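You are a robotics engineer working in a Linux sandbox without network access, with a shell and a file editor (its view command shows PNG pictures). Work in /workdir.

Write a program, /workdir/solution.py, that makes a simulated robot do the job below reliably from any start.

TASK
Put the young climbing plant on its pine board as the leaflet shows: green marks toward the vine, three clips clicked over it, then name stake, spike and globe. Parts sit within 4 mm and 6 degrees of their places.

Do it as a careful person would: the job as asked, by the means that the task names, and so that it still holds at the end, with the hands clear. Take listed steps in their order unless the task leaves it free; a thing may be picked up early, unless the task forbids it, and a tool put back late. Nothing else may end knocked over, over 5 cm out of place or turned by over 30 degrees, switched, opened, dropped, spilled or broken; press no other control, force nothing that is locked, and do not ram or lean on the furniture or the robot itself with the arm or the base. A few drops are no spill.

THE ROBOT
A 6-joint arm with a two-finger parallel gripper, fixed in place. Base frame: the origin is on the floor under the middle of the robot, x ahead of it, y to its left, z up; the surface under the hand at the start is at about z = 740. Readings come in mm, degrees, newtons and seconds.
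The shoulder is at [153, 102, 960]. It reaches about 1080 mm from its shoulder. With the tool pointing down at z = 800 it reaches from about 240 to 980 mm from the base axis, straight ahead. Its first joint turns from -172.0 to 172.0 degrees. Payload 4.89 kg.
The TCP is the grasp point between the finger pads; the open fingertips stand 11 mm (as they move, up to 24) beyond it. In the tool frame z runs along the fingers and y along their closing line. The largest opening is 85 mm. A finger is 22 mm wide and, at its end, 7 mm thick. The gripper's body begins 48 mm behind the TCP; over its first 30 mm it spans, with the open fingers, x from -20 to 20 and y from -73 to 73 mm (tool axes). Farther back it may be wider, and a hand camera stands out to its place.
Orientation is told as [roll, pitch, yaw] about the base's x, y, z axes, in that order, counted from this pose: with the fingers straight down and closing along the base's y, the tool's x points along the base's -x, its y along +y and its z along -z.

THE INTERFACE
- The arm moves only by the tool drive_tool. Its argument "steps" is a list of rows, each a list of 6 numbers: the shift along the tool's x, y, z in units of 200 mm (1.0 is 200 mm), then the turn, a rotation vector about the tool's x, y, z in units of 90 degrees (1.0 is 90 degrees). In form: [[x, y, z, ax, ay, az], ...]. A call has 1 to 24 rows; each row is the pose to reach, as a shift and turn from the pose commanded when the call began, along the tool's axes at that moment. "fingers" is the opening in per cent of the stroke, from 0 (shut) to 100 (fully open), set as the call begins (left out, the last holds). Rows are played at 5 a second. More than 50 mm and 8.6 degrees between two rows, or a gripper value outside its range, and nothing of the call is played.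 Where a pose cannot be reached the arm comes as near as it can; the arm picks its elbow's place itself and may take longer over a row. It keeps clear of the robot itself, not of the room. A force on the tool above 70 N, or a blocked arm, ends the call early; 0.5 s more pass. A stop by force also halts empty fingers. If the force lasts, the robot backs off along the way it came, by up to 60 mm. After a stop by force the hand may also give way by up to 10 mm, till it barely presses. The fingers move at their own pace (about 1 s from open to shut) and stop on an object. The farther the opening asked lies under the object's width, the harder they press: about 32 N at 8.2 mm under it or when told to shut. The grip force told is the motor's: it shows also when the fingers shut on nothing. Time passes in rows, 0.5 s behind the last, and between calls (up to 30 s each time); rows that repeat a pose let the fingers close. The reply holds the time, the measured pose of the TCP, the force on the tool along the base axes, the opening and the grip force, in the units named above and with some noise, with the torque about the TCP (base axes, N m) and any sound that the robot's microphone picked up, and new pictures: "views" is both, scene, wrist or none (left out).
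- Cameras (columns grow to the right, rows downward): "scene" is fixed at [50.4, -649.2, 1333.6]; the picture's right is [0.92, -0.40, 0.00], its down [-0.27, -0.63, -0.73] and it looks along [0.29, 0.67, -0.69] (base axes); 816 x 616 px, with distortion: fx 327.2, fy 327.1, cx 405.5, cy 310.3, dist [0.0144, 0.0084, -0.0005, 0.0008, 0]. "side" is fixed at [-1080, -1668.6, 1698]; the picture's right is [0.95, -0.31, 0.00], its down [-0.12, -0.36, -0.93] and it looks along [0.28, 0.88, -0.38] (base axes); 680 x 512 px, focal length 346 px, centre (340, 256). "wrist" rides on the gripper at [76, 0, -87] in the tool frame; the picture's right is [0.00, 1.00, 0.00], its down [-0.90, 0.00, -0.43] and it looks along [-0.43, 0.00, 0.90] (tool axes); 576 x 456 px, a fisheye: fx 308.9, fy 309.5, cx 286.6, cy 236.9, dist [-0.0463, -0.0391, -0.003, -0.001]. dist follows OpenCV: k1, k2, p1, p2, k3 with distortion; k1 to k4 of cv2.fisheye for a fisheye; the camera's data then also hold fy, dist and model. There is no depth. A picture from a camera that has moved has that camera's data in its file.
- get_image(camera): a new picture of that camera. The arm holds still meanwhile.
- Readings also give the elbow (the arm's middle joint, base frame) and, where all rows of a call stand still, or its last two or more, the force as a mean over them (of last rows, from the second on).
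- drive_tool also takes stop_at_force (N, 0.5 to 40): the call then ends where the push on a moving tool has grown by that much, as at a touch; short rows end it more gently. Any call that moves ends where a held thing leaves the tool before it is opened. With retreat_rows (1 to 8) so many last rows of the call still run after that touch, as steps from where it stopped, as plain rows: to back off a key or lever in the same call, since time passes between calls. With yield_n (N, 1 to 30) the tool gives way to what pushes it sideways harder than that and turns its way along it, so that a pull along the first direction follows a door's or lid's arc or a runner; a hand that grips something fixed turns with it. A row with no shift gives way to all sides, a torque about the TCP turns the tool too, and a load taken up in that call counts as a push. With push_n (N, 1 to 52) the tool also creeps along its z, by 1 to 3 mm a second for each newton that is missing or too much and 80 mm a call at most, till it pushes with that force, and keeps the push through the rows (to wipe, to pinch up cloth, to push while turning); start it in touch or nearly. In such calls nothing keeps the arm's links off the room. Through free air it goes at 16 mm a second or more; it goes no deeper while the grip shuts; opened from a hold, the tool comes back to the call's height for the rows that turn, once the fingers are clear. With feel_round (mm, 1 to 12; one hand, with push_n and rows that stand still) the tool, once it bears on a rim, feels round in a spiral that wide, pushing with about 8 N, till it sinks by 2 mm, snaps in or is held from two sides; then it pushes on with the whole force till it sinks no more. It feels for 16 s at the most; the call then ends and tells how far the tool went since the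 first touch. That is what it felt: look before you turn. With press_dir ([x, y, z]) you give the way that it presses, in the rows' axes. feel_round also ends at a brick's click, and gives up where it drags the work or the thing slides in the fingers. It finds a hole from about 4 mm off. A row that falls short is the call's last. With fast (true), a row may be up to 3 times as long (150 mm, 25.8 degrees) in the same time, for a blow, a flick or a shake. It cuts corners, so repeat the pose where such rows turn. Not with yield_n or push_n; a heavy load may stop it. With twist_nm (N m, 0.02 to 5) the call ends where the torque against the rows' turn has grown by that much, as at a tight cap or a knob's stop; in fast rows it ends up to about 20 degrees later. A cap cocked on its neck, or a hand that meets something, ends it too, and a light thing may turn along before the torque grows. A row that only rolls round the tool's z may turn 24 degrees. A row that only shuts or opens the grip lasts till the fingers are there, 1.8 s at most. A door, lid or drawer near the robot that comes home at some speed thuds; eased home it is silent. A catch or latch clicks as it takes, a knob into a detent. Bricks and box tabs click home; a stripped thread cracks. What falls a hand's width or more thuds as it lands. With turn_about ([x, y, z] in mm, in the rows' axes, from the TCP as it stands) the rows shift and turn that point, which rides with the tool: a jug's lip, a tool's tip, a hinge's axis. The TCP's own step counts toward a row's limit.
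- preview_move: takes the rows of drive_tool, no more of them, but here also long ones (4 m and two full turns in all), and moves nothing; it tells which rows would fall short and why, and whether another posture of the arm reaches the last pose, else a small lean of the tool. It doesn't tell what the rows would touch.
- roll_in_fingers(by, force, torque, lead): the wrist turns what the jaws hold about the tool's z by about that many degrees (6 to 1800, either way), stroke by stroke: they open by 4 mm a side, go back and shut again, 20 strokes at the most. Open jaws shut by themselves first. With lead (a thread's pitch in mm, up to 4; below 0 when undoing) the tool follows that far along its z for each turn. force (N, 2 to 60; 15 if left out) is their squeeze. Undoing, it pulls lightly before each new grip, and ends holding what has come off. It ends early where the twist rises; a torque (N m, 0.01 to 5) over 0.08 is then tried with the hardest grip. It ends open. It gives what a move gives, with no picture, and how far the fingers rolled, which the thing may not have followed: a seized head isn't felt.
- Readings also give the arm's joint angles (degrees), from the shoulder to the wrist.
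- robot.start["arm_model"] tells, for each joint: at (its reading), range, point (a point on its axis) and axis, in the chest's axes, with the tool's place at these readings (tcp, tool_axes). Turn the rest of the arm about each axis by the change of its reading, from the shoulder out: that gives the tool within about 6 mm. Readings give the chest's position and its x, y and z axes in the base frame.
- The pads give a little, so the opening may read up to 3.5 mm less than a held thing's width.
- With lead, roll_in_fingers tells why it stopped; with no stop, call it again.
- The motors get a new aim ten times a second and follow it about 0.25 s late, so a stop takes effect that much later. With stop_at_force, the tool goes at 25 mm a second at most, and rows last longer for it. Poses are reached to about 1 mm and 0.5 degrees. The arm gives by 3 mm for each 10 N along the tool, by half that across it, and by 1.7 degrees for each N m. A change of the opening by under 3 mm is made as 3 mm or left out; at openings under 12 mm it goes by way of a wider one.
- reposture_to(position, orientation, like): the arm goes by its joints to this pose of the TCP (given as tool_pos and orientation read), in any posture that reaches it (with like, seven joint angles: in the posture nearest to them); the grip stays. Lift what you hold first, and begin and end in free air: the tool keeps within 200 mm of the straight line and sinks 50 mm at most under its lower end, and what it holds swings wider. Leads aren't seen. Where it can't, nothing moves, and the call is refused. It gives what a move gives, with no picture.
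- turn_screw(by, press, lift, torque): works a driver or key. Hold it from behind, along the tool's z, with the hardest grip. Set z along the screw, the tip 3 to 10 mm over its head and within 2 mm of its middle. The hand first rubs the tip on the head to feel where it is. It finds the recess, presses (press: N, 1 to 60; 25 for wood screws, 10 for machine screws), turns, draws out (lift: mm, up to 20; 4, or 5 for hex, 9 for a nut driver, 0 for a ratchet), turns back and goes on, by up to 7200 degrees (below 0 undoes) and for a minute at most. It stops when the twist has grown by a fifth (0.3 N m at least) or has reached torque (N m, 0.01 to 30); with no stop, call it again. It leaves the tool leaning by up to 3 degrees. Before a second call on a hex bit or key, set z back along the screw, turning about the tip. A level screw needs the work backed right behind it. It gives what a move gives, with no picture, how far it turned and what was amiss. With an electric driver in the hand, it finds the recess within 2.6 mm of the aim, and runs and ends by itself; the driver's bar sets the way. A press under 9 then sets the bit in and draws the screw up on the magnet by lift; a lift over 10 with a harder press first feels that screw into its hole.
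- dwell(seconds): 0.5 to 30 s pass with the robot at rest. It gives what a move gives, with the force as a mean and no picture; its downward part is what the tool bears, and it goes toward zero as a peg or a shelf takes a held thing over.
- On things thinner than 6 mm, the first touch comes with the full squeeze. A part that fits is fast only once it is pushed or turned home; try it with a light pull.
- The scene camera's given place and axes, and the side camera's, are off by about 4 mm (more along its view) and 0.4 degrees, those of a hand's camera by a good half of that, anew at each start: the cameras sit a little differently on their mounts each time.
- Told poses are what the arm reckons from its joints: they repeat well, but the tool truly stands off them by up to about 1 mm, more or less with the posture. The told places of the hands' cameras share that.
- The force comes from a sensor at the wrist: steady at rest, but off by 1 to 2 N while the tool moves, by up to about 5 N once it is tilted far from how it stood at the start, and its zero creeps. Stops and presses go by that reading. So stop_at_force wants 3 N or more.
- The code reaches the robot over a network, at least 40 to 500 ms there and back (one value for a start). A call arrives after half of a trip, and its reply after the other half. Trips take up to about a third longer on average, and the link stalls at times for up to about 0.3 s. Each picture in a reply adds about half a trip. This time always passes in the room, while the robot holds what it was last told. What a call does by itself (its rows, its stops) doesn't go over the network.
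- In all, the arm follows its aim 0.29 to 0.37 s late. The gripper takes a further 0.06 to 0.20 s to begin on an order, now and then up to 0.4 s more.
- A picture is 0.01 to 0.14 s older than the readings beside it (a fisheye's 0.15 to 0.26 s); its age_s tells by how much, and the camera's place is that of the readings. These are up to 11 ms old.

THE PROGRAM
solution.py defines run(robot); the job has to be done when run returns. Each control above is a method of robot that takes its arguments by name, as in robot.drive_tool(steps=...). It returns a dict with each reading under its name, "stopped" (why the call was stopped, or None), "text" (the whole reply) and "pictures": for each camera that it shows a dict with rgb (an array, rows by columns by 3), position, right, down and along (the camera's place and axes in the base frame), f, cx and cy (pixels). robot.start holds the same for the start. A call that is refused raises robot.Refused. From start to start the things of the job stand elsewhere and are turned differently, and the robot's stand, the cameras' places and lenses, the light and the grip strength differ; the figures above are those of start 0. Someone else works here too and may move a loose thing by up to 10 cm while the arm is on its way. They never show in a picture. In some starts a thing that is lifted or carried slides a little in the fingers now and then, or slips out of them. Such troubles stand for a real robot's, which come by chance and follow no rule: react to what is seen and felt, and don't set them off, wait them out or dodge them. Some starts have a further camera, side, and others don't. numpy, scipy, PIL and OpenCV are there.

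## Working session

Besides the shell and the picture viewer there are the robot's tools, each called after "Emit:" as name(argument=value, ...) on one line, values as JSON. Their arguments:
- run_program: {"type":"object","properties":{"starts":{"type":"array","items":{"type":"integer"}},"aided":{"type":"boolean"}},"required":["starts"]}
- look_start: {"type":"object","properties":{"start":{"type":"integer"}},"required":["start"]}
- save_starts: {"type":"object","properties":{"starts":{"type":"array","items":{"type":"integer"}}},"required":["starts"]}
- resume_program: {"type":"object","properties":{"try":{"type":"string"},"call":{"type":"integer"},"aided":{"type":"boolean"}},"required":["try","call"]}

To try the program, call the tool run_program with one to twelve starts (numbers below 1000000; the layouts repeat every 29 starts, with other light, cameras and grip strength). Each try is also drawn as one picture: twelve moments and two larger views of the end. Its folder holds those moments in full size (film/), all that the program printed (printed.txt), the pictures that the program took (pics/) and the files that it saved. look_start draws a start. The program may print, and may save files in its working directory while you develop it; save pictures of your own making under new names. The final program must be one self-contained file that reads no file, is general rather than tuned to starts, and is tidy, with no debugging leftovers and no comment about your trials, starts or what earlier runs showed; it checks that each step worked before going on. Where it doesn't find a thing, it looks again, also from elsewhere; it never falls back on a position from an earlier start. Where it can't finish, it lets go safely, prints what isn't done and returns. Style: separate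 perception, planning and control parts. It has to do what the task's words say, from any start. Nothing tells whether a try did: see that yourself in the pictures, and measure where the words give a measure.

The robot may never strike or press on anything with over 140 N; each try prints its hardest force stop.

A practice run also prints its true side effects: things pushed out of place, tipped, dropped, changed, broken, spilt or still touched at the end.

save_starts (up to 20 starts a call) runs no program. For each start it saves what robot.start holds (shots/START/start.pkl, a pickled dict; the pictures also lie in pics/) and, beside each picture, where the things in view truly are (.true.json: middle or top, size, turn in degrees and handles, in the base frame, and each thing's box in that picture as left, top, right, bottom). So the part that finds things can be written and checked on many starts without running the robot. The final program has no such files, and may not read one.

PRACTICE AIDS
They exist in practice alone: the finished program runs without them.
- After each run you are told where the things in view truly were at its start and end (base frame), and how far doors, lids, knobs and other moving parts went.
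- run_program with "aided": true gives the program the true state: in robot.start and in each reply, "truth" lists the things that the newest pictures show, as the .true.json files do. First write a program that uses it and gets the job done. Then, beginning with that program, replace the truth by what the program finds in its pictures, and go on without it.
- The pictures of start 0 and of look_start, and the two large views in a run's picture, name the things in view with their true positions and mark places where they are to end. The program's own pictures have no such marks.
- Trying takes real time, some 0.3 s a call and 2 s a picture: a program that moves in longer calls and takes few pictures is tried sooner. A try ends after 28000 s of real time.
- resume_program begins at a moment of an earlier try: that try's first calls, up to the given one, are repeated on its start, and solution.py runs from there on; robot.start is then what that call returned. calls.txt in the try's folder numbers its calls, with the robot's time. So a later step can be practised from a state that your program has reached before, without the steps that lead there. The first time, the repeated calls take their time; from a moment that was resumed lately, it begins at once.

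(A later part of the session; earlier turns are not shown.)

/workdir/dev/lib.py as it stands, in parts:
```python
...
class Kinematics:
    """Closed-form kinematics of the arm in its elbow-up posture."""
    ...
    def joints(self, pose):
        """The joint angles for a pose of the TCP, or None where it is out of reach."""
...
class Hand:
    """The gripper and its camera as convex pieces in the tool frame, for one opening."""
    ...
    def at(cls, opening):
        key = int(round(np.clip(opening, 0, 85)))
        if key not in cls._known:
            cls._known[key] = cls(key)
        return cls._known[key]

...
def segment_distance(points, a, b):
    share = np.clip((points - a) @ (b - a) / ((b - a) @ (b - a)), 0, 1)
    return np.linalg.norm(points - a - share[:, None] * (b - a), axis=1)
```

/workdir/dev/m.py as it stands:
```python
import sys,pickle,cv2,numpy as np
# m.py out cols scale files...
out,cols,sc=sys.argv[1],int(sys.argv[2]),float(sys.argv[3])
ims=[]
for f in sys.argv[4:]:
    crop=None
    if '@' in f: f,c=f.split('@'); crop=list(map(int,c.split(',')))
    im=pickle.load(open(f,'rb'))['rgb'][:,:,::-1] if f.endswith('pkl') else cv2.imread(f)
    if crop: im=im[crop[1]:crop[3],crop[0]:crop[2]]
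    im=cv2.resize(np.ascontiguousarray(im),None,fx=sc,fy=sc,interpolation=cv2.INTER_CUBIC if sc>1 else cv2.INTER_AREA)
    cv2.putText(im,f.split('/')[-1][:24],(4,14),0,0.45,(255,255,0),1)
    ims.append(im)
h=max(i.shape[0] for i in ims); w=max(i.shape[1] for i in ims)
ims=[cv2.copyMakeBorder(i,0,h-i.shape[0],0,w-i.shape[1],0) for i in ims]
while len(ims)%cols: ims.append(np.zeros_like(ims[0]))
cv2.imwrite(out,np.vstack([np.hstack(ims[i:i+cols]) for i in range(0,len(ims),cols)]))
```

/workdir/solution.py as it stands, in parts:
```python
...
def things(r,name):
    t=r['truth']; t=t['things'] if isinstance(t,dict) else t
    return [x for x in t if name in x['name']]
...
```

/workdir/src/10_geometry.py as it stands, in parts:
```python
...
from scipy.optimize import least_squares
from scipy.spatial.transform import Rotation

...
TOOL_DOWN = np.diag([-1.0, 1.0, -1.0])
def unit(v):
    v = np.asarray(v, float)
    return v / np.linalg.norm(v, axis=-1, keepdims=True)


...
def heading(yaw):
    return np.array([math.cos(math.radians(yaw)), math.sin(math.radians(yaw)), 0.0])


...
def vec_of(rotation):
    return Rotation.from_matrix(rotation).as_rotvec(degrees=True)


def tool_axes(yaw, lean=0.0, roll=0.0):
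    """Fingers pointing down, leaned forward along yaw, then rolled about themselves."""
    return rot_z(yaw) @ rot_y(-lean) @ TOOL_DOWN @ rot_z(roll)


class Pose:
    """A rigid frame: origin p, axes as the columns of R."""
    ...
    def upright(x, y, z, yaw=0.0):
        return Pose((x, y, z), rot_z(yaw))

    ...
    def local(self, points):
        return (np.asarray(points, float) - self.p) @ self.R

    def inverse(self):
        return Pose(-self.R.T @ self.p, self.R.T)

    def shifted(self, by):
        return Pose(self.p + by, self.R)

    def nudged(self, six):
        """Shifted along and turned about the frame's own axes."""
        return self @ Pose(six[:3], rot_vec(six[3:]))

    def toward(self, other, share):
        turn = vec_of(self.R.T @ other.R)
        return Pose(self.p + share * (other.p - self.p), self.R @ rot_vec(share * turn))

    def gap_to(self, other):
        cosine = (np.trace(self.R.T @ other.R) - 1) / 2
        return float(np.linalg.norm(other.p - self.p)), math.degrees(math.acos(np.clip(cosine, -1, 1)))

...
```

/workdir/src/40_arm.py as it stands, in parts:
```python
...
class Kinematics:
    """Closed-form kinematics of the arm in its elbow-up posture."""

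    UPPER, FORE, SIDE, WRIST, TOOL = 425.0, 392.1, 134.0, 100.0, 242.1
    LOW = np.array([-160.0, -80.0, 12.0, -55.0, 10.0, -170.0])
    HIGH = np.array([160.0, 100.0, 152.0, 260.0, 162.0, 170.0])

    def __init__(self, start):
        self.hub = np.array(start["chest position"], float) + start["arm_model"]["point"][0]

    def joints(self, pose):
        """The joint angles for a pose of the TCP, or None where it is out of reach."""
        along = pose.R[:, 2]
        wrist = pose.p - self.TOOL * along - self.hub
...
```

View /workdir/v/a.png

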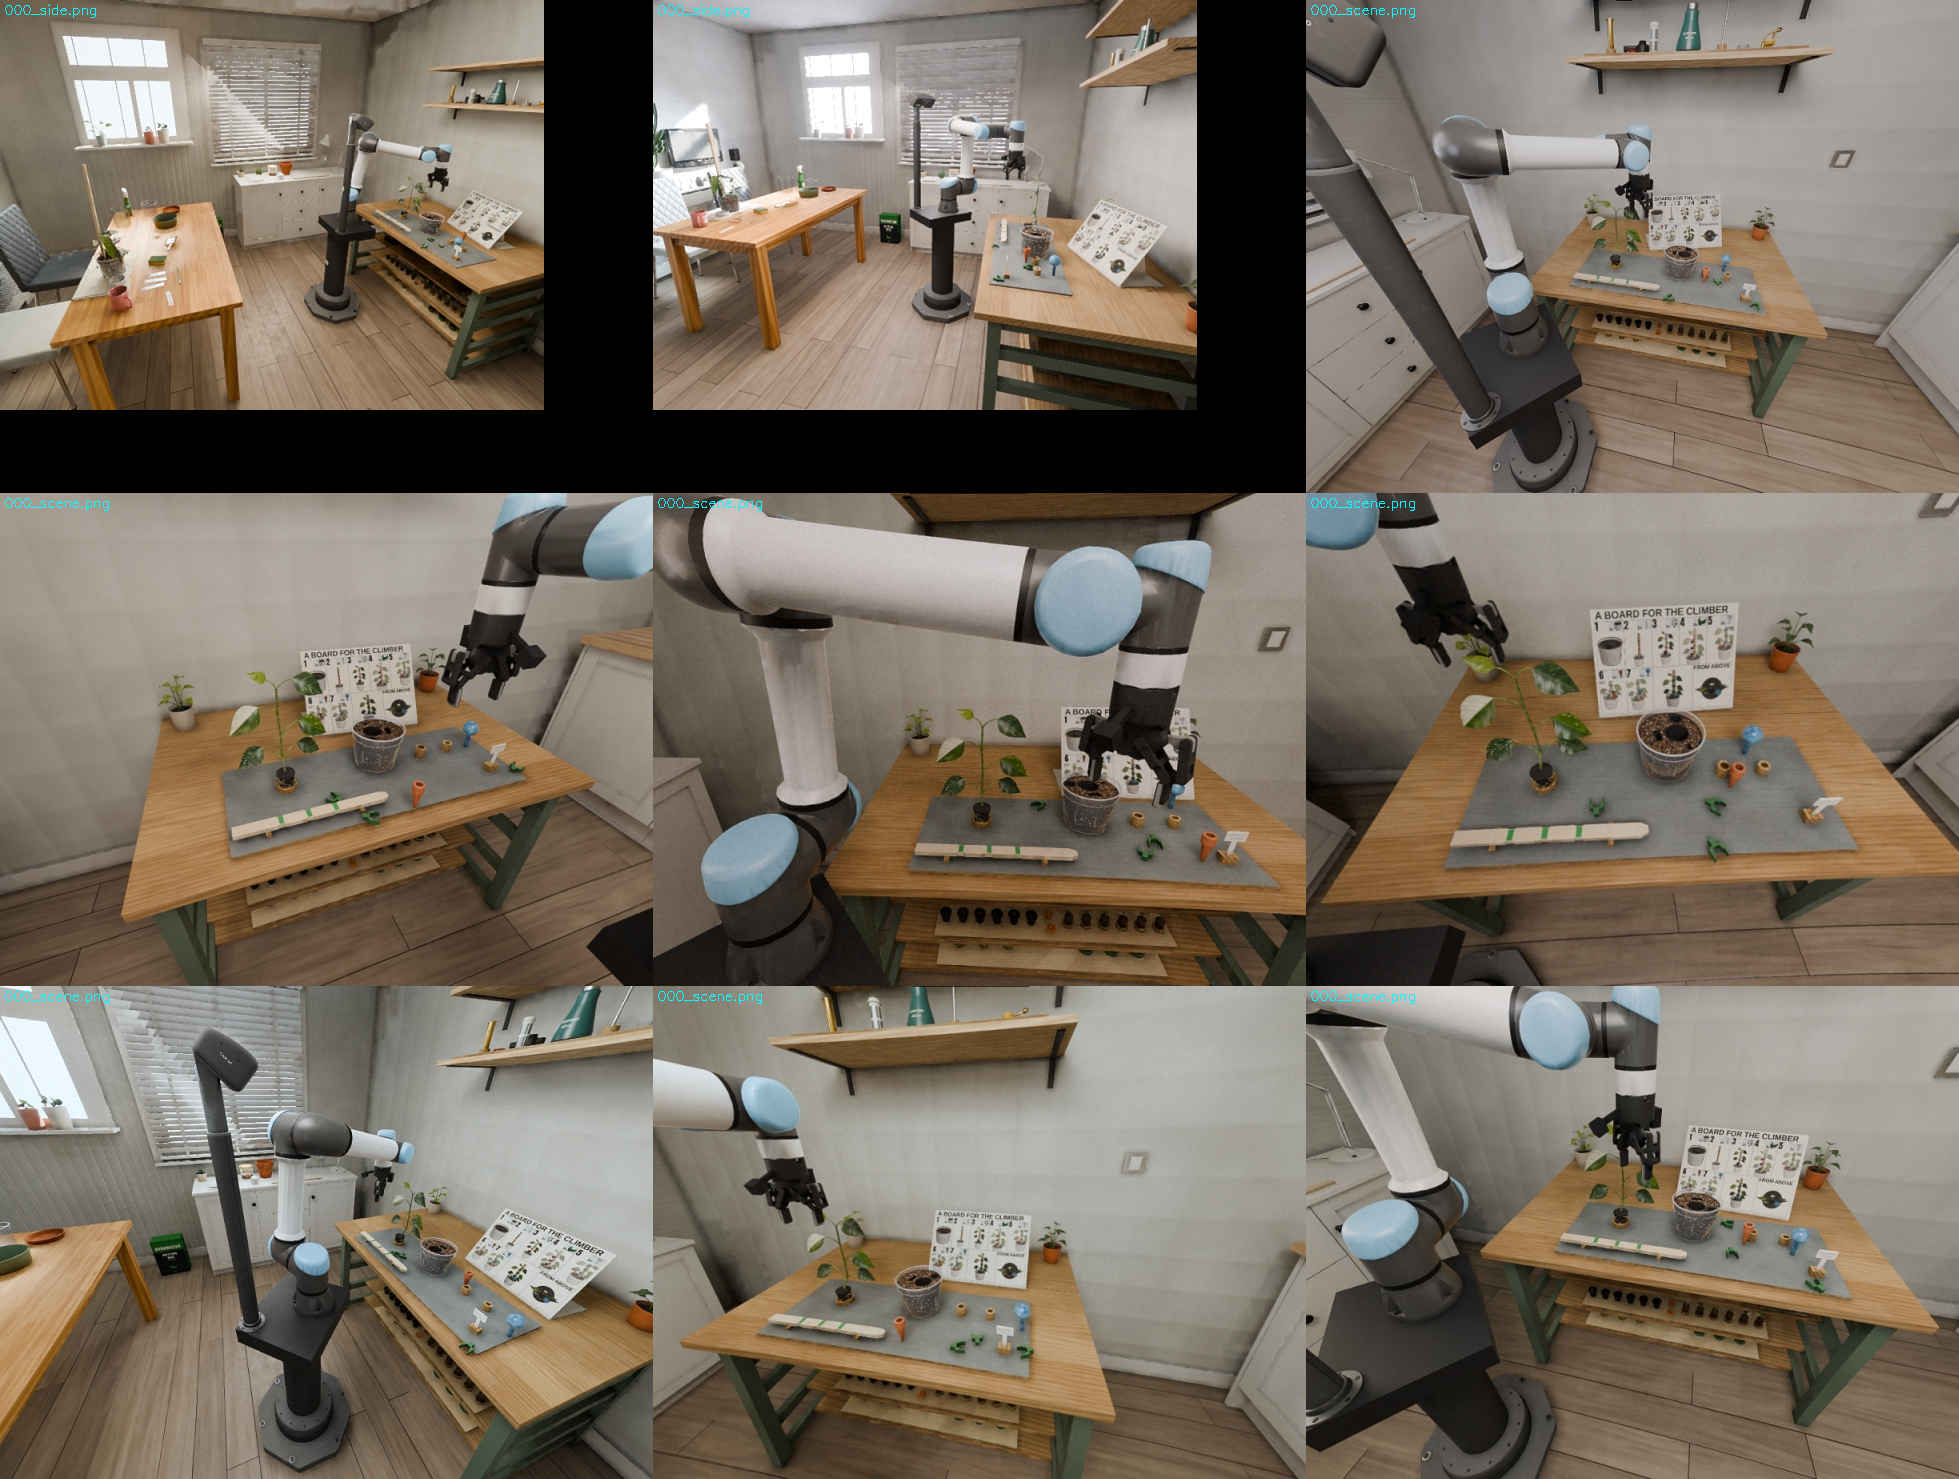

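```bash
cd /workdir; cat > src/45_world.py <<'E'


# ======================================================================================
# Planning: obstacles and paths
# ======================================================================================

class Blob:
    """An obstacle: points that each stand for a small ball."""

    def __init__(self, points, radius):
        self.points = np.asarray(points, float)
        self.radius = np.broadcast_to(np.asarray(radius, float), len(self.points))
        self.centre = (self.points.min(axis=0) + self.points.max(axis=0)) / 2
        self.reach = np.linalg.norm(self.points - self.centre, axis=1).max() + self.radius.max()
        self._tree = None

    def placed(self, pose):
        return Blob(pose(self.points), self.radius)

    def joined(self, other):
        return Blob(np.vstack([self.points, other.points]), np.r_[self.radius, other.radius])

    def distance(self, points):
        if self._tree is None:
            self._tree = cKDTree(self.points)
        gap, index = self._tree.query(points)
        return gap - self.radius[index]


class Planner:
    """Knows the obstacles, measures the room round the arm and finds paths."""

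    FAR = 60.0

    def __init__(self, kinematics):
        self.kin = kinematics
        self.things = {}
        self.floor = 0.0
        self.load = None
        self.random = np.random.default_rng(0)

    def room(self, pose, opening, ignore=(), q=None, pads=True):
        """The least gap between arm, hand or load and anything else; below zero where they meet."""
        q = self.kin.joints(pose) if q is None else q
        if q is None:
            return -math.inf
        hand, links = Hand.at(opening), self.kin.links(q)
        corners = pose(hand.corners)
        load = None if self.load is None else self.load.placed(pose)
        least = min(self.FAR, self._room_from_self(links, corners, load))
        least = min(least, min(min(a[2], b[2]) - radius for a, b, radius in links[2:]) - self.floor)
        if "floor" not in ignore:
            least = min(least, corners[:, 2].min() - self.floor)
            if load is not None:
                least = min(least, (load.points[:, 2] - load.radius).min() - self.floor)
        middle = pose((15, 0, -70))
        for name, thing in self.things.items():
            if name in ignore:
                continue
            if np.linalg.norm(thing.centre - middle) < thing.reach + 115 + least:
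                near = np.linalg.norm(thing.points - middle, axis=1) < 115 + least + thing.radius
                if near.any():
                    gaps = hand.distance(pose.local(thing.points[near]), pads) - thing.radius[near]
                    least = min(least, gaps.min())
            for a, b, radius in links[1:]:
                if segment_distance(thing.centre[None], a, b)[0] < thing.reach + radius + least:
                    least = min(least, (segment_distance(thing.points, a, b) - thing.radius).min() - radius)
            if load is not None and np.linalg.norm(thing.centre - load.centre) < thing.reach + load.reach + least:
                least = min(least, (thing.distance(load.points) - load.radius).min())
        return least

    @staticmethod
    def _room_from_self(links, corners, load):
        """The gap from hand, wrist and load to the base and the long links."""
        wrist = np.array([links[5][0], links[5][1], links[4][0]])
        gaps = [segment_distance(corners, a, b).min() - radius for a, b, radius in links[:3]]
        gaps += [segment_distance(wrist, a, b).min() - radius - 46 for a, b, radius in links[:2]]
        if load is not None:
            gaps += [(segment_distance(load.points, a, b) - load.radius).min() - radius for a, b, radius in links[:5]]
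        return min(gaps) + 10

    def room_along(self, poses, opening, ignore=(), pads=True, enough=-math.inf):
        """The least room on straight lines through the poses; gives up once it is under `enough`."""
        least = math.inf
        for a, b in zip(poses, poses[1:]):
            shift, turn = a.gap_to(b)
            count = max(1, math.ceil(shift / 6), math.ceil(turn / 3))
            for k in range(count + 1):
                least = min(least, self.room(a.toward(b, k / count), opening, ignore, pads=pads))
                if least < enough:
                    return least
        return least

    def path(self, start, goal, opening, margin=22.0):
        """Poses from start to goal that keep clear of everything, each with its room, or None."""
        qa, qb = self.kin.joints(start), self.kin.joints(goal)
        if qa is None or qb is None:
            return None
        ends = [(pose, self.room(pose, opening)) for pose in (start, goal)]

        def clear(q):
            pose = self.kin.pose(q)
            wanted = min([margin] + [0.8 * room - 1 + 0.1 * np.linalg.norm(pose.p - end.p) for end, room in ends])
            return self.room(pose, opening, q=q) >= wanted and pose.R[2, 2] < -0.05

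        def free(a, b):
            count = self._steps(a, b, 14.0)
            order = sorted(range(1, count + 1), key=lambda k: -(k & -k))
            return all(clear(a + (b - a) * k / count) for k in order)

        corners = [qa, qb] if free(qa, qb) else self._detour(qa, qb, clear, free)
        if corners is None:
            return None
        dense = []
        for a, b in zip(corners, corners[1:]):
            count = self._steps(a, b, 5.0)
            dense += [a + (b - a) * k / count for k in range(1, count + 1)]
        return self._paced(start, dense, opening)

    def _steps(self, a, b, length):
        sweep = np.abs(b - a) @ (13.0, 12.0, 9.0, 5.0, 4.5, 2.0)
        shift, turn = self.kin.pose(a).gap_to(self.kin.pose(b))
        return max(1, math.ceil(max(0.35 * sweep, shift + 2.5 * turn) / length))

    def _detour(self, qa, qb, clear, free):
        """Grows a tree from each end till they meet, then cuts corners."""
        trees = [[(qa, None)], [(qb, None)]]
        weights = np.array([3.0, 3.0, 2.0, 1.0, 1.0, 0.5])

        def trace(tree, index):
            return [] if index is None else trace(tree, tree[index][1]) + [tree[index][0]]

        for attempt in range(1500):
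            spread = np.array([12.0, 14.0, 16.0, 20.0, 20.0, 20.0]) * (0.4 + attempt / 250)
            side = attempt % 2
            share = self.random.random() ** 2
            q = qa + (qb - qa) * (1 - share if side else share) + spread * self.random.normal(size=6)
            if np.any(q < self.kin.LOW) or np.any(q > self.kin.HIGH) or not clear(q):
                continue
            links = []
            for tree in trees:
                nearest = sorted(range(len(tree)), key=lambda k: np.linalg.norm((tree[k][0] - q) * weights))
                links.append(next((k for k in nearest[:2] if free(tree[k][0], q)), None))
            if None not in links:
                corners = trace(trees[0], links[0]) + [q] + trace(trees[1], links[1])[::-1]
                return self._shortened(corners, free)
            for tree, link in zip(trees, links):
                if link is not None:
                    tree.append((q, link))
        return None

    @staticmethod
    def _shortened(corners, free):
        for _ in range(3):
            k = 1
            while k < len(corners) - 1:
                before, after = corners[k - 1], corners[k + 1]
                pulled = 0.6 * corners[k] + 0.2 * (before + after)
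                if free(before, after):
                    del corners[k]
                    continue
                if free(before, pulled) and free(pulled, after):
                    corners[k] = pulled
                k += 1
        return corners

    def _paced(self, start, dense, opening):
        """Thins a dense path out to rows: long ones in the open, short ones near things."""
        rows, last, previous = [], start, None
        for q in dense:
            pose = self.kin.pose(q)
            pace = np.clip(self.room(pose, opening, q=q) / 45, 0.3, 1.0)
            shift, turn = last.gap_to(pose)
            if previous is not None and (shift > 45 * pace or turn > 8 * pace):
                rows.append(previous)
                last = previous
            previous = pose
        return rows + [previous]
E
sed -i 's/^from scipy.spatial.transform import Rotation/from scipy.spatial import cKDTree\nfrom scipy.spatial.transform import Rotation/' src/10_geometry.py
cat > src/60_control.py <<'E'


# ======================================================================================
# Control: moving the arm and the fingers
# ======================================================================================

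class Trouble(Exception):
    """A step did not work out."""


class Arm:
    """Drives the robot by poses in the base frame and keeps its latest readings."""

    def __init__(self, robot):
        self.robot = robot
        self.reply = robot.start
        self.aim = self.pose
        self.sounds = []

    @property
    def pose(self):
        turn = Rotation.from_euler("xyz", self.reply["orientation"], degrees=True).as_matrix()
        return Pose(self.reply["tool_pos"], turn @ TOOL_DOWN)

    @property
    def opening(self):
        return float(self.reply["grip_width"])

    @property
    def force(self):
        return np.array(self.reply.get("mean force") or self.reply["force"], float)

    def play(self, poses, **options):
        """Plays poses as rows. False where the call was stopped or fell short."""
        for first in range(0, len(poses), 24):
            part = poses[first:first + 24]
            rows = [np.r_[self.aim.local(pose.p) / 200, vec_of(self.aim.R.T @ pose.R) / 90].tolist() for pose in part]
            self.reply = self.robot.drive_tool(steps=rows, **options)
            self.sounds += [line[6:].strip() for line in self.reply["text"].splitlines() if line.startswith("heard:")]
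            shift, turn = self.pose.gap_to(part[-1])
            if self.reply["stopped"] or shift > 6 or turn > 3:
                self.aim = self.pose
                return False
            self.aim = part[-1]
        return True

    def line(self, goal, step=40.0, rest=0, **options):
        """A straight move in rows of at most `step`, then `rest` rows standing still."""
        shift, turn = self.aim.gap_to(goal)
        count = max(1, math.ceil(shift / step), math.ceil(turn / min(7.5, step / 2)))
        return self.play([self.aim.toward(goal, (k + 1) / count) for k in range(count)] + [goal] * rest, **options)

    def grip(self, opening, rows=5):
        self.play([self.aim] * rows, fingers=float(np.clip(opening / 85 * 100, 0, 100)))
        return self.opening
E
cat > dev/devlib.py <<'E'

import pickle, time
def snap(a,name,cam='wrist'):
    r=a.robot.get_image(camera=cam)
    d=dict(r['pictures'][cam]); d['tool_pos']=a.reply['tool_pos']; d['orientation']=a.reply['orientation']; d['truth']=r.get('truth'); d['grip']=a.reply['grip_width']
    pickle.dump(d,open(f'{name}.pkl','wb')); return r
def show(a,tag=''):
    l=a.reply
    extra=[x for x in l['text'].split('\n') if x.split(':')[0] not in ('time_s','tool_pos','orientation','force','mean force','moment','grip_width','grasp_force','joint angles','elbow','chest position','chest axes',"joints allow a turn about the tool's z of") and not x.startswith('stopped')]
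    print(tag,'t',l['time_s'],'p',l['tool_pos'],'o',l['orientation'],'F',a.force.round(1).tolist(),'w',l['grip_width'],l['grasp_force'],(l['stopped'] or '')[:50],extra)
def tr(a,*names,cam='scene'):
    r=a.robot.get_image(camera=cam); print('   truth',[(t['name'].split()[-1],t['centre'],t['yaw'],t['tilt']) for n in names for t in r['truth'] if n in t['name'] and not(n=='clip' and t['centre'][2]<800)]); return r
def boxpts(lo,hi,s):
    g=np.stack(np.meshgrid(*[np.linspace(a,b,max(2,int((b-a)/s)+2)) for a,b in zip(lo,hi)]),-1).reshape(-1,3); return g
CAM_P=np.array([76.,0,-87.]); CAM_A=unit([-0.43,0,0.903])
def look(target,dist,yaw,lean,roll=0):
    R=tool_axes(yaw,lean,roll); return Pose(np.array(target,float)-dist*(R@CAM_A)-R@CAM_P,R)
def travel(a,pl,goal,opening=None,**kw):
    w=a.opening if opening is None else max(opening,a.opening)
    P=pl.path(a.aim,goal,w)
    if P is None: raise Trouble('no path')
    if opening is not None: kw['fingers']=opening/85*100
    ok=a.play(P+[goal],**kw)
    if not ok: show(a,'SHORT')
    return ok
def start0_world(pl):
    pl.floor=749
    T=pl.things
    T['pot']=Blob(boxpts((515,-346,760),(647,-214,865),22),14)
    T['plant']=Blob(boxpts((555,-150,760),(605,90,1078),22),14)
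    T['board']=Blob(boxpts((425,-262,760),(437,130,768),15),12)
    T['stake']=Blob(boxpts((430,-645,760),(440,-610,835),15),14)
    T['globe']=Blob([(529,-553,821),(529,-553,780)],26)
    T['spike']=Blob([(668,-480,815),(668,-480,790),(668,-480,770)],20)
    T['holders']=Blob([(580,-460,768),(580,-540,768)],25)
    ff=heading(-14); ll=heading(76); up=unit(ff*193+Z*265)
    T['leaflet']=Blob([np.array([905.,-414,873])+ll*u+up*v for u in np.linspace(-210,210,15) for v in np.linspace(-165,165,12)],25)
    T['wall']=Blob(boxpts((1050,-1000,760),(1051,500,1800),80),60)
E
cat > dev/e11.py <<'E'
def views(pl):
    V=[]
    for yaw in (0,30,60,90,120,150,180,-150,-120,-90,-60,-30):
        for lean,roll in ((60,0),(30,0),(100,180),(70,180),(40,180)):
            best=None
            for dist in (250,280,310,340):
                P=look((585,-30,950),dist,yaw,lean,roll)
                if P.R[2,2]<-0.1 and pl.room(P,85)>25: V.append((yaw,lean,roll,dist,P)); break
    return V
def run(robot):
    a=Arm(robot); pl=Planner(Kinematics(robot.start)); start0_world(pl)
    V=views(pl); V=[v for v in V if v[2]==0]+[v for v in V if v[2]!=0]
    print([v[:4] for v in V])
    for k,v in enumerate(V):
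        travel(a,pl,v[4]); a.play([a.aim]); snap(a,f'A{k:02d}')
    # carry the plant away
    R=tool_axes(-1,45); g=Pose(np.array([571.+22,-30.4,749+66.5])-19*R[:,2],R)
    travel(a,pl,g.shifted((-90,0,20)),24); a.line(g,step=10,rest=1); a.grip(0,6); show(a)
    a.line(g.shifted((0,0,60))); del pl.things['plant']
    pl.load=Blob(g.local(boxpts((555,-150,760),(605,90,1078),30)),14)
    put=Pose.upright(150,-1000,0,-80)@Pose.upright(571,-30,0).inverse()@g
    put=Pose.upright(420,330,0,40)@Pose.upright(571,-30,0).inverse()@g
    travel(a,pl,put.shifted((0,0,50))); a.line(put.shifted((0,0,-12)),step=4,stop_at_force=4); show(a); a.grip(24); 
    pl.things['plant']=pl.load.placed(a.pose); pl.load=None
    a.line(a.aim.shifted(-heading(40)*80+Z*30),step=15); a.grip(85); tr(a,'climbing')
    for k,v in list(enumerate(V))[::-1]:
        if pl.room(v[4],85)<15: continue
        travel(a,pl,v[4]); a.play([a.aim]); snap(a,f'B{k:02d}')
E
cat > dev/mk.sh <<'E'
#!/bin/bash
# mk.sh [experiment]: dev/lib.py and solution.py from src/
cd /workdir; cat $(ls src/[0-8]*.py) dev/devlib.py > dev/lib.py
if [ -n "$1" ]; then cat dev/lib.py dev/$1.py > solution.py; else cat src/*.py > solution.py; fi
E
chmod +x dev/mk.sh; dev/mk.sh e11; python3 - <<'E'
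import sys,time,pickle; sys.path.insert(0,'.')
from solution import *
d=pickle.load(open('shots/0/start.pkl','rb')); pl=Planner(Kinematics(d)); start0_world(pl)
V=views(pl); V=[v for v in V if v[2]==0]+[v for v in V if v[2]!=0]; print(len(V),[v[:4] for v in V])
p=Pose(d['tool_pos'],TOOL_DOWN)
for v in V:
    t=time.time(); P=pl.path(p,v[4],85); print(v[:4],pl.kin.joints(v[4]).round(),None if P is None else len(P),round(time.time()-t,2)); p=v[4]
E
```

```text
34 [(0, 30, 0, 250), (30, 60, 0, 250), (30, 30, 0, 310), (60, 60, 0, 310), (60, 30, 0, 340), (90, 60, 0, 310), (90, 30, 0, 340), (120, 60, 0, 310), (120, 30, 0, 340), (180, 30, 0, 250), (-150, 30, 0, 280), (-120, 60, 0, 310), (-120, 30, 0, 340), (-90, 60, 0, 310), (-90, 30, 0, 340), (-60, 60, 0, 310), (-60, 30, 0, 340), (-30, 30, 0, 310), (0, 40, 180, 310), (30, 70, 180, 280), (30, 40, 180, 310), (60, 70, 180, 340), (60, 40, 180, 310), (90, 70, 180, 340), (90, 40, 180, 310), (120, 40, 180, 310), (150, 40, 180, 310), (180, 40, 180, 280), (-150, 40, 180, 310), (-120, 40, 180, 310), (-90, 40, 180, 310), (-60, 40, 180, 310), (-30, 70, 180, 340), (-30, 40, 180, 310)]
(0, 30, 0, 250) [-31. -26. 134. 135.  75. -28.] 12 1.46
(30, 60, 0, 250) [ -68.  -20.  145.  111.   31. -106.] 9 0.33
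(30, 30, 0, 310) [-53. -25. 123. 102.  60. -82.] 5 0.17
(60, 60, 0, 310) [ -65.    9.  110.   74.   45. -145.] 9 0.62
(60, 30, 0, 340) [ -53.   -4.  101.   84.   63. -116.] 6 0.19
(90, 60, 0, 310) [ -51.   34.   74.   54.   57. -158.] 9 0.34
(90, 30, 0, 340) [ -44.   16.   76.   71.   69. -138.] 6 0.19
(120, 60, 0, 310) [ -37.   60.   27.   28.   70. -168.] 7 0.44
(120, 30, 0, 340) [ -33.   34.   49.   56.   77. -157.] 5 0.26
(180, 30, 0, 250) [-13.  36.  52.  59.  96. 169.] 66 1.81
(-150, 30, 0, 280) [ -3.  35.  52.  62. 106. 150.] 5 0.14
(-120, 60, 0, 310) [ 14.  51.  44.  45. 128. 153.] 8 0.49
(-120, 30, 0, 340) [  7.  29.  58.  68. 113. 131.] 5 0.25
(-90, 60, 0, 310) [ 24.  27.  88.  80. 143. 131.] 9 0.29
(-90, 30, 0, 340) [ 13.  11.  86.  90. 119. 105.] 7 0.16
(-60, 60, 0, 310) [ 28.   7. 127. 138. 150.  85.] 8 0.76
(-60, 30, 0, 340) [ 13.  -9. 111. 112. 119.  70.] 7 0.33
(-30, 30, 0, 310) [ -6. -26. 130. 131. 102.  21.] 6 0.77
(0, 40, 180, 310) [-33. -30. 129. 135.  69. 153.] 30 0.5
(30, 70, 180, 280) [-73. -25. 139.  83.  24.  56.] 12 0.5
(30, 40, 180, 310) [-47. -22. 120. 108.  51. 107.] 8 0.92
(60, 70, 180, 340) [-66.   8. 100.  50.  40.  25.] 9 0.7
(60, 40, 180, 310) [-46.  -5. 101.  82.  52.  69.] 8 0.76
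(90, 70, 180, 340) [-51.  34.  62.  32.  54.  15.] 9 1.0
(90, 40, 180, 310) [-40.  13.  78.  63.  61.  42.] 6 0.74
(120, 40, 180, 310) [-31.  28.  55.  47.  72.  23.] 7 0.31
(150, 40, 180, 310) [-22.  40.  35.  35.  85.   6.] 6 0.28
(180, 40, 180, 280) [-13.  41.  38.  40.  98. -10.] 7 0.17
(-150, 40, 180, 310) [ -4.  37.  42.  44. 111. -27.] 6 0.17
(-120, 40, 180, 310) [  4.  24.  65.  63. 122. -49.] 7 0.3
(-90, 40, 180, 310) [  8.   8.  89.  91. 130. -80.] 7 0.3
(-60, 40, 180, 310) [   6.   -7.  111.  123.  126. -121.] 7 0.29
(-30, 70, 180, 340) [  13.  -15.  152.  201.  129. -163.] 8 0.56
(-30, 40, 180, 310) [  -8.  -21.  126.  142.  104. -163.] 10 1.19
```

Emit:
run_program(starts=[0], aided=true)

```text
start 0: the program crashed; ended at 166 s after 105 calls; force stops 0; side effects: none; picture: runs/015_start0/film.png
truly, at the start (base frame, mm): filled nursery pot middle [581.0, -280.0, 811.0], turned -91.0 degrees; notched pine board middle [431.0, -66.0, 767.0], turned -1.0 degrees; young climbing plant middle [580.0, -30.0, 918.0], turned -91.0 degrees; white name stake middle [435.0, -627.0, 797.0], turned -91.0 degrees; clay watering spike middle [668.0, -480.0, 788.0], turned 149.0 degrees; blue watering globe middle [529.0, -553.0, 797.0], turned -31.0 degrees; green vine clip middle [478.0, -397.0, 756.0], turned -158.0 degrees; green vine clip middle [482.0, -483.0, 756.0], turned -44.0 degrees; green vine clip middle [366.0, -449.0, 754.0], turned -92.0 degrees; staking kit board middle [536.0, -279.0, 761.0], turned -91.0 degrees; staking leaflet middle [905.0, -414.0, 873.0], turned -104.0 degrees
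truly, at the end (base frame, mm): filled nursery pot middle [581.0, -280.0, 811.0], turned -91.0 degrees; notched pine board middle [431.0, -66.0, 767.0], turned -1.0 degrees; young climbing plant middle [580.0, -30.0, 918.0], turned -91.0 degrees; white name stake middle [435.0, -627.0, 797.0], turned -91.0 degrees; clay watering spike middle [668.0, -480.0, 788.0], turned 149.0 degrees; blue watering globe middle [529.0, -553.0, 797.0], turned -31.0 degrees; green vine clip middle [478.0, -397.0, 756.0], turned -158.0 degrees; green vine clip middle [482.0, -483.0, 756.0], turned -44.0 degrees; green vine clip middle [366.0, -449.0, 754.0], turned -92.0 degrees
[(0, 30, 0, 250), (30, 60, 0, 250), (30, 30, 0, 310), (60, 60, 0, 310), (60, 30, 0, 340), (90, 60, 0, 310), (90, 30, 0, 340), (120, 60, 0, 310), (120, 30, 0, 340), (180, 30, 0, 250), (-150, 30, 0, 280), (-120, 60, 0, 310), (-120, 30, 0, 340), (-90, 60, 0, 310), (-90, 30, 0, 340), (-60, 60, 0, 310), (-60, 30, 0, 340), (-30, 30, 0, 310), (0, 40, 180, 310), (30, 70, 180, 280), (30, 40, 180, 310), (60, 70, 180, 340), (60, 40, 180, 310), (90, 70, 180, 340), (90, 40, 180, 310), (120, 40, 180, 310), (150, 40, 180, 310), (180, 40, 180, 280), (-150, 40, 180, 310), (-120, 40, 180, 310), (-90, 40, 180, 310), (-60, 40, 180, 310), (-30, 70, 180, 340), (-30, 40, 180, 310)]
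Traceback (most recent call last):
  File "solution.py", line 545, in run
    travel(a,pl,g.shifted((-90,0,20)),24); a.line(g,step=10,rest=1); a.grip(0,6); show(a)
    ~~~~~~^^^^^^^^^^^^^^^^^^^^^^^^^^^^^^^
  File "solution.py", line 510, in travel
    if P is None: raise Trouble('no path')
                  ^^^^^^^^^^^^^^^^^^^^^^^^
<run_path>.Trouble: no path
```

```bash
cd /workdir; python3 - <<'E'
s=open('dev/e11.py').read()
s=s.replace("""    for k,v in enumerate(V):
        travel(a,pl,v[4]); a.play([a.aim]); snap(a,f'A{k:02d}')
""","")
s=s.replace("travel(a,pl,g.shifted((-90,0,20)),24); a.line(g,step=10,rest=1)","pl.things['plant']=Blob(boxpts((585,-150,830),(605,90,1078),22),14); travel(a,pl,g.shifted((-55,0,40)),24); a.line(g,step=10,rest=1)")
s=s.replace("a.line(g.shifted((0,0,60))); del pl.things['plant']\n    pl.load=Blob(g.local(boxpts((555,-150,760),(605,90,1078),30)),14)","a.line(g.shifted((0,0,60))); pl.load=Blob(g.local(pl.things.pop('plant').points),14)")
open('dev/e11.py','w').write(s)
E
dev/mk.sh e11; python3 dev/m.py v/a.png 7 0.48 runs/015_start0/A*.pkl
```

```text
(no output)
```

Emit:
resume_program(try="runs/015_start0", call=0, aided=true)

```text
refused: call: 1 to 105 in that try
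```

View /workdir/v/a.png

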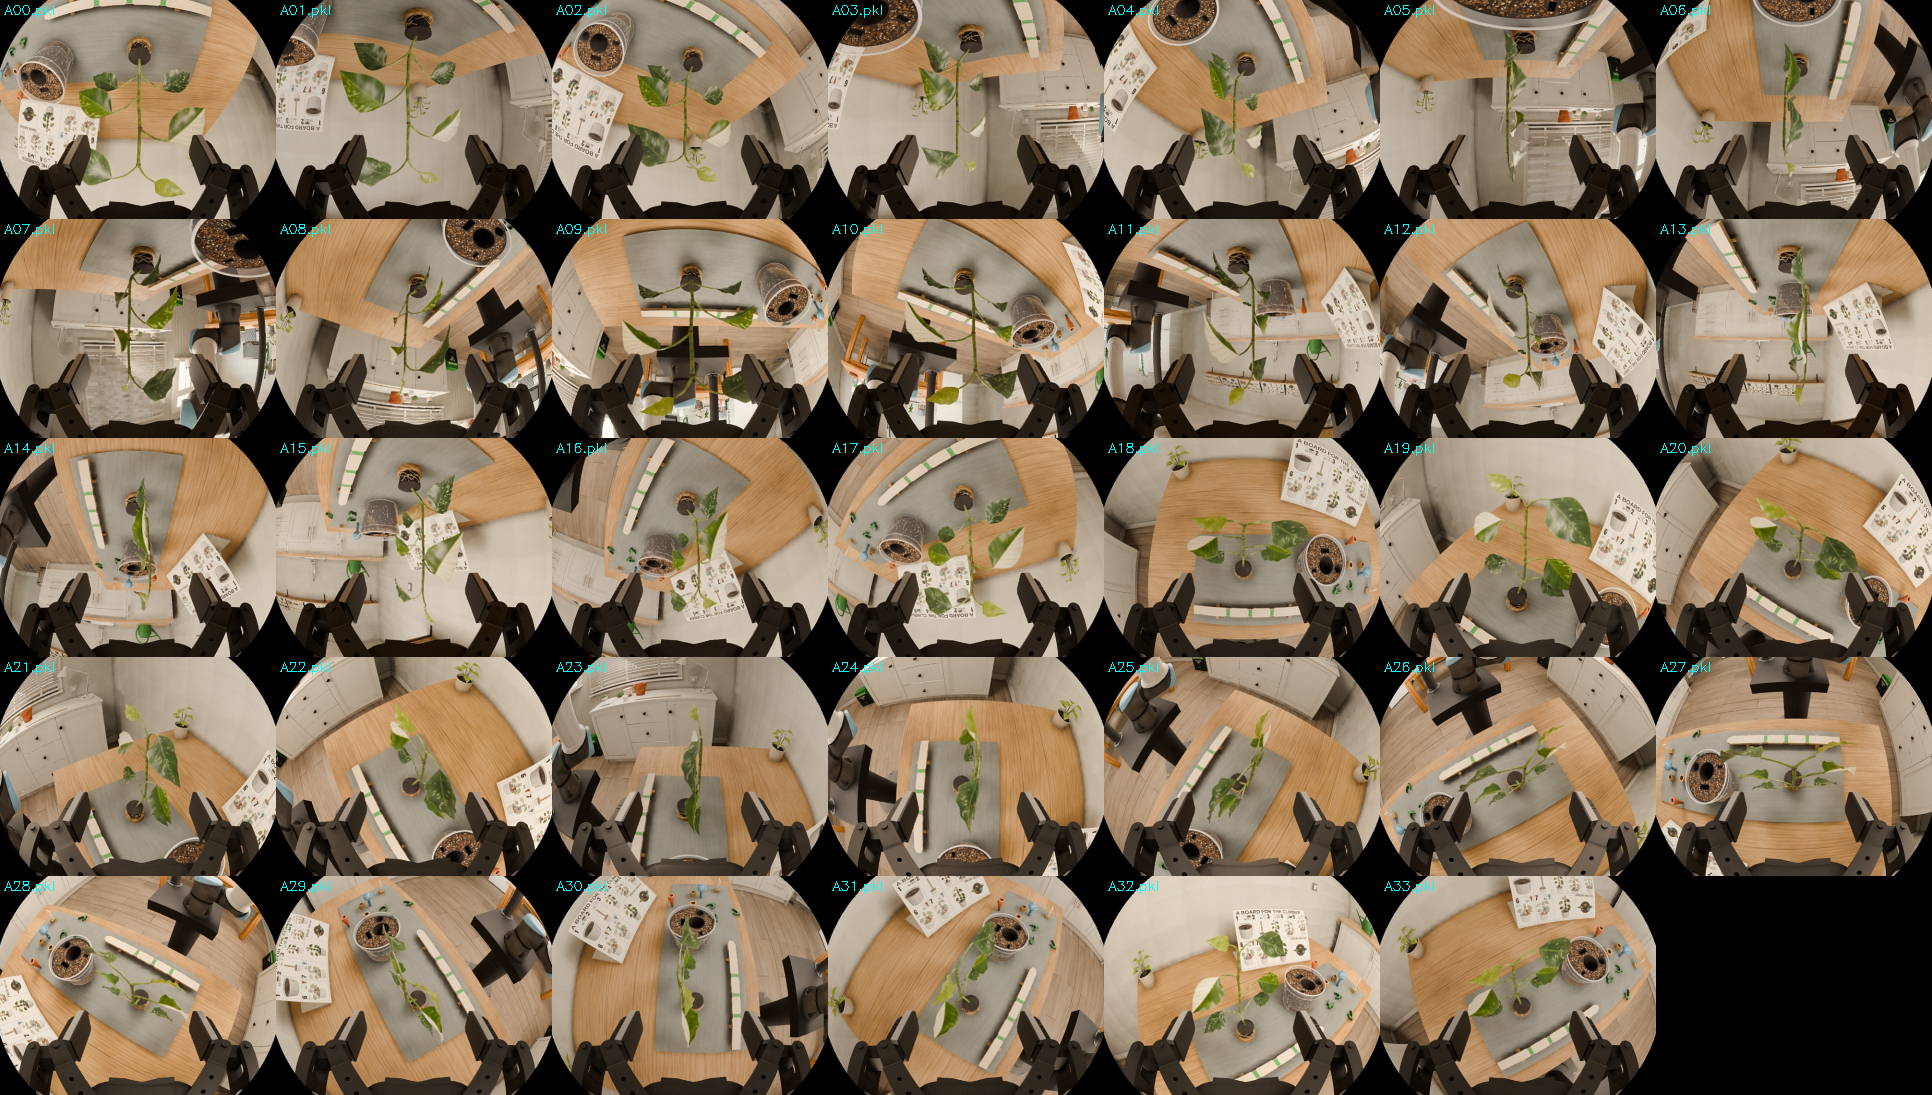

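Emit:
run_program(starts=[0], aided=true)

```text
start 0: the program crashed; ended at 0 s after 0 calls; force stops 0; side effects: none; picture: runs/016_start0/film.png
truly, at the start (base frame, mm): filled nursery pot middle [581.0, -280.0, 811.0], turned -91.0 degrees; notched pine board middle [431.0, -66.0, 767.0], turned -1.0 degrees; young climbing plant middle [580.0, -30.0, 918.0], turned -91.0 degrees; white name stake middle [435.0, -627.0, 797.0], turned -91.0 degrees; clay watering spike middle [668.0, -480.0, 788.0], turned 149.0 degrees; blue watering globe middle [529.0, -553.0, 797.0], turned -31.0 degrees; green vine clip middle [478.0, -397.0, 756.0], turned -158.0 degrees; green vine clip middle [482.0, -483.0, 756.0], turned -44.0 degrees; green vine clip middle [366.0, -449.0, 754.0], turned -92.0 degrees; staking kit board middle [536.0, -279.0, 761.0], turned -91.0 degrees; staking leaflet middle [905.0, -414.0, 873.0], turned -104.0 degrees
truly, at the end (base frame, mm): filled nursery pot middle [581.0, -280.0, 811.0], turned -91.0 degrees; notched pine board middle [431.0, -66.0, 767.0], turned -1.0 degrees; young climbing plant middle [580.0, -30.0, 918.0], turned -91.0 degrees; white name stake middle [435.0, -627.0, 797.0], turned -91.0 degrees; clay watering spike middle [668.0, -480.0, 788.0], turned 149.0 degrees; blue watering globe middle [529.0, -553.0, 797.0], turned -31.0 degrees; green vine clip middle [478.0, -397.0, 756.0], turned -158.0 degrees; green vine clip middle [482.0, -483.0, 756.0], turned -44.0 degrees; green vine clip middle [366.0, -449.0, 754.0], turned -92.0 degrees; staking kit board middle [536.0, -279.0, 761.0], turned -91.0 degrees; staking leaflet middle [905.0, -414.0, 873.0], turned -104.0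 degrees
[(0, 30, 0, 250), (30, 60, 0, 250), (30, 30, 0, 310), (60, 60, 0, 310), (60, 30, 0, 340), (90, 60, 0, 310), (90, 30, 0, 340), (120, 60, 0, 310), (120, 30, 0, 340), (180, 30, 0, 250), (-150, 30, 0, 280), (-120, 60, 0, 310), (-120, 30, 0, 340), (-90, 60, 0, 310), (-90, 30, 0, 340), (-60, 60, 0, 310), (-60, 30, 0, 340), (-30, 30, 0, 310), (0, 40, 180, 310), (30, 70, 180, 280), (30, 40, 180, 310), (60, 70, 180, 340), (60, 40, 180, 310), (90, 70, 180, 340), (90, 40, 180, 310), (120, 40, 180, 310), (150, 40, 180, 310), (180, 40, 180, 280), (-150, 40, 180, 310), (-120, 40, 180, 310), (-90, 40, 180, 310), (-60, 40, 180, 310), (-30, 70, 180, 340), (-30, 40, 180, 310)]
Traceback (most recent call last):
  File "solution.py", line 543, in run
    pl.things['plant']=Blob(boxpts((585,-150,830),(605,90,1078),22),14); travel(a,pl,g.shifted((-55,0,40)),24); a.line(g,step=10,rest=1); a.grip(0,6); show(a)
                                                                         ~~~~~~^^^^^^^^^^^^^^^^^^^^^^^^^^^^^^^
  File "solution.py", line 510, in travel
    if P is None: raise Trouble('no path')
                  ^^^^^^^^^^^^^^^^^^^^^^^^
<run_path>.Trouble: no path
```

```bash
cd /workdir; cat > dev/fake.py <<'E'
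# kinematic dry run: python3 dev/fake.py START
import sys,pickle,os; sys.path.insert(0,'/workdir')
import numpy as np, solution as S
from scipy.spatial.transform import Rotation
class Fake:
    class Refused(Exception): pass
    def __init__(s,n):
        s.start=pickle.load(open(f'/workdir/shots/{n}/start.pkl','rb')); s.r=dict(s.start); s.r['truth']=[]; s.start['truth']=[]
        s.P=S.Pose(s.r['tool_pos'],Rotation.from_euler('xyz',s.r['orientation'],degrees=True).as_matrix()@S.TOOL_DOWN); s.K=S.Kinematics(s.start)
    def drive_tool(s,steps,fingers=None,**k):
        last=s.P
        for r in steps:
            P=s.P.nudged(np.array(r)*([200]*3+[90]*3)); g=last.gap_to(P); assert g[0]<=50 and g[1]<=8.6,g; last=P
            if s.K.joints(P) is None: print('OUT OF REACH',P.p)
        s.P=P; s.r=dict(s.r,tool_pos=P.p.round(1).tolist(),orientation=Rotation.from_matrix(P.R@S.TOOL_DOWN).as_euler('xyz',degrees=True).round(1).tolist(),text='',time_s=round(s.r['time_s']+0.2*len(steps)+0.8,1))
        if fingers is not None: s.r['grip_width']=max(fingers*.85,6)
        return s.r
    def get_image(s,camera): return s.r
os.makedirs('/tmp/fake',exist_ok=True); f=Fake(int(sys.argv[1])); os.chdir('/tmp/fake'); S.run(f); print('end',f.r['time_s'])
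E
python3 - <<'E'
import sys,time,pickle; sys.path.insert(0,'.')
from solution import *
d=pickle.load(open('shots/0/start.pkl','rb')); pl=Planner(Kinematics(d)); start0_world(pl)
pl.kin.HIGH=pl.kin.HIGH+20
R=tool_axes(-1,45); g=Pose(np.array([571.+22,-30.4,749+66.5])-19*R[:,2],R)
pl.things['plant']=Blob(boxpts((585,-150,830),(605,90,1078),22),14)
for P in (g,g.shifted((-55,0,40))): print(pl.kin.joints(P),pl.room(P,24),pl.room(P,85))
E
```

```text
[-27.03947204  31.00360772 144.68649716 217.6295403   71.91588005
 -19.05912227] -13.167749228270372 -15.83269756271308
[-32.37880681  18.23966331 153.93700535 212.66549458  68.39620288
 -23.32864761] 22.295166431047377 29.990347149514264
```

```bash
cd /workdir; sed -i 's/100.0, 152.0, 260.0/100.0, 157.0, 260.0/' src/40_arm.py; dev/mk.sh e11; time python3 dev/fake.py 0 | cut -c1-200
```

```text
[(0, 30, 0, 250), (30, 60, 0, 250), (30, 30, 0, 310), (60, 60, 0, 310), (60, 30, 0, 340), (90, 60, 0, 310), (90, 30, 0, 340), (120, 60, 0, 310), (120, 30, 0, 340), (180, 30, 0, 250), (-150, 30, 0, 280
 t 8.4 p [579.6, -30.2, 828.9] o [-0.0, -45.0, -1.0] F [0.0, 0.0, 0.0] w 6 0.1  ['']
 t 16.6 p [426.7, 335.4, 816.9] o [-0.0, -45.0, 39.0] F [0.0, 0.0, 0.0] w 6 0.1  ['']
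OUT OF REACH [385.81341075 301.09796618 836.93502884]
OUT OF REACH [375.59948484 292.52746472 841.93502884]
OUT OF REACH [365.38555894 283.95696326 846.93502884]
OUT OF REACH [365.38555894 283.95696326 846.93502884]
OUT OF REACH [365.38555894 283.95696326 846.93502884]
OUT OF REACH [365.38555894 283.95696326 846.93502884]
OUT OF REACH [365.38555894 283.95696326 846.93502884]
OUT OF REACH [365.38555894 283.95696326 846.93502884]
   truth []Traceback (most recent call last):
  File "/workdir/dev/fake.py", line 19, in <module>
    os.makedirs('/tmp/fake',exist_ok=True); f=Fake(int(sys.argv[1])); os.chdir('/tmp/fake'); S.run(f); print('end',f.r['time_s'])
                                                                                             ~~~~~^^^
  File "/workdir/solution.py", line 552, in run
    travel(a,pl,v[4]); a.play([a.aim]); snap(a,f'B{k:02d}')
    ~~~~~~^^^^^^^^^^^
  File "/workdir/solution.py", line 510, in travel
    if P is None: raise Trouble('no path')
                  ^^^^^^^^^^^^^^^^^^^^^^^^
solution.Trouble: no path

real	0m7.008s
user	0m6.792s
sys	0m0.130s
```

```bash
cd /workdir; sed -i 's/Pose.upright(420,330,0,40)/Pose.upright(880,20,0,0)/; s/-heading(40)\*80/-heading(0)*80/' dev/e11.py; dev/mk.sh e11; time python3 dev/fake.py 0 | cut -c1-200
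```

```text
[(0, 30, 0, 250), (30, 60, 0, 250), (30, 30, 0, 310), (60, 60, 0, 310), (60, 30, 0, 340), (90, 60, 0, 310), (90, 30, 0, 340), (120, 60, 0, 310), (120, 30, 0, 340), (180, 30, 0, 250), (-150, 30, 0, 280
 t 8.4 p [579.6, -30.2, 828.9] o [-0.0, -45.0, -1.0] F [0.0, 0.0, 0.0] w 6 0.1  ['']
 t 16.2 p [888.6, 19.8, 816.9] o [-0.0, -45.0, -1.0] F [0.0, 0.0, 0.0] w 6 0.1  ['']
   truth []
end 150.8
real	0m18.594s
user	0m17.843s
sys	0m0.453s
```

Emit:
run_program(starts=[0], aided=true)

```text
start 0: the program ran to its end; ended at 179 s after 118 calls; force stops 0; side effects: none; picture: runs/017_start0/film.png
truly, at the start (base frame, mm): filled nursery pot middle [581.0, -280.0, 811.0], turned -91.0 degrees; notched pine board middle [431.0, -66.0, 767.0], turned -1.0 degrees; young climbing plant middle [580.0, -30.0, 918.0], turned -91.0 degrees; white name stake middle [435.0, -627.0, 797.0], turned -91.0 degrees; clay watering spike middle [668.0, -480.0, 788.0], turned 149.0 degrees; blue watering globe middle [529.0, -553.0, 797.0], turned -31.0 degrees; green vine clip middle [478.0, -397.0, 756.0], turned -158.0 degrees; green vine clip middle [482.0, -483.0, 756.0], turned -44.0 degrees; green vine clip middle [366.0, -449.0, 754.0], turned -92.0 degrees; staking kit board middle [536.0, -279.0, 761.0], turned -91.0 degrees; staking leaflet middle [905.0, -414.0, 873.0], turned -104.0 degrees
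truly, at the end (base frame, mm): filled nursery pot middle [581.0, -280.0, 811.0], turned -91.0 degrees; notched pine board middle [431.0, -66.0, 767.0], turned -1.0 degrees; young climbing plant middle [985.0, 29.0, 772.0], turned -83.0 degrees; white name stake middle [435.0, -627.0, 797.0], turned -91.0 degrees; clay watering spike middle [668.0, -480.0, 788.0], turned 149.0 degrees; blue watering globe middle [529.0, -553.0, 797.0], turned -31.0 degrees; green vine clip middle [478.0, -397.0, 756.0], turned -158.0 degrees; green vine clip middle [482.0, -483.0, 756.0], turned -44.0 degrees; green vine clip middle [366.0, -449.0, 754.0], turned -92.0 degrees; staking kit board middle [536.0, -279.0, 761.0], turned -91.0 degrees
truly, parts that move: mailer left front ear turns from 90 (shut) to 0 (open) degrees: -0 at the start, -0 to -0 on the way, -0 at the end; mailer left inner wall turns from 90 (shut) to 0 (open) degrees: 0 at the start, 0 to 0 on the way, 0 at the end; mailer left outer wall turns from 90 (shut) to 0 (open) degrees: -0 at the start, -0 to -0 on the way, -0 at the end
[(0, 30, 0, 250), (30, 60, 0, 250), (30, 30, 0, 310), (60, 60, 0, 310), (60, 30, 0, 340), (90, 60, 0, 310), (90, 30, 0, 340), (120, 60, 0, 310), (120, 30, 0, 340), (180, 30, 0, 250), (-150, 30, 0, 280), (-120, 60, 0, 310), (-120, 30, 0, 340), (-90, 60, 0, 310), (-90, 30, 0, 340), (-60, 60, 0, 310), (-60, 30, 0, 340), (-30, 60, 0, 250), (-30, 30, 0, 310), (0, 40, 180, 310), (30, 70, 180, 280), (30, 40, 180, 310), (60, 70, 180, 340), (60, 40, 180, 310), (90, 70, 180, 340), (90, 40, 180, 310), (120, 40, 180, 310), (150, 40, 180, 310), (180, 40, 180, 280), (-150, 40, 180, 310), (-120, 40, 180, 310), (-90, 40, 180, 310), (-60, 40, 180, 310), (-30, 70, 180, 280), (-30, 40, 180, 310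)]
 t 14.3 p [579.1, -30.3, 828.8] o [0.0, -44.9, -1.0] F [-0.4, -3.3, -1.6] w 6.0 30.7  []
 t 23.0 p [888.6, 19.7, 820.0] o [0.2, -45.2, -1.1] F [0.0, -3.5, -1.4] w 6.0 30.7 stopped in row 16: the force on the tool changed b []
   truth [('plant', [985.0, 29.0, 772.0], -83.0, 89)]
```

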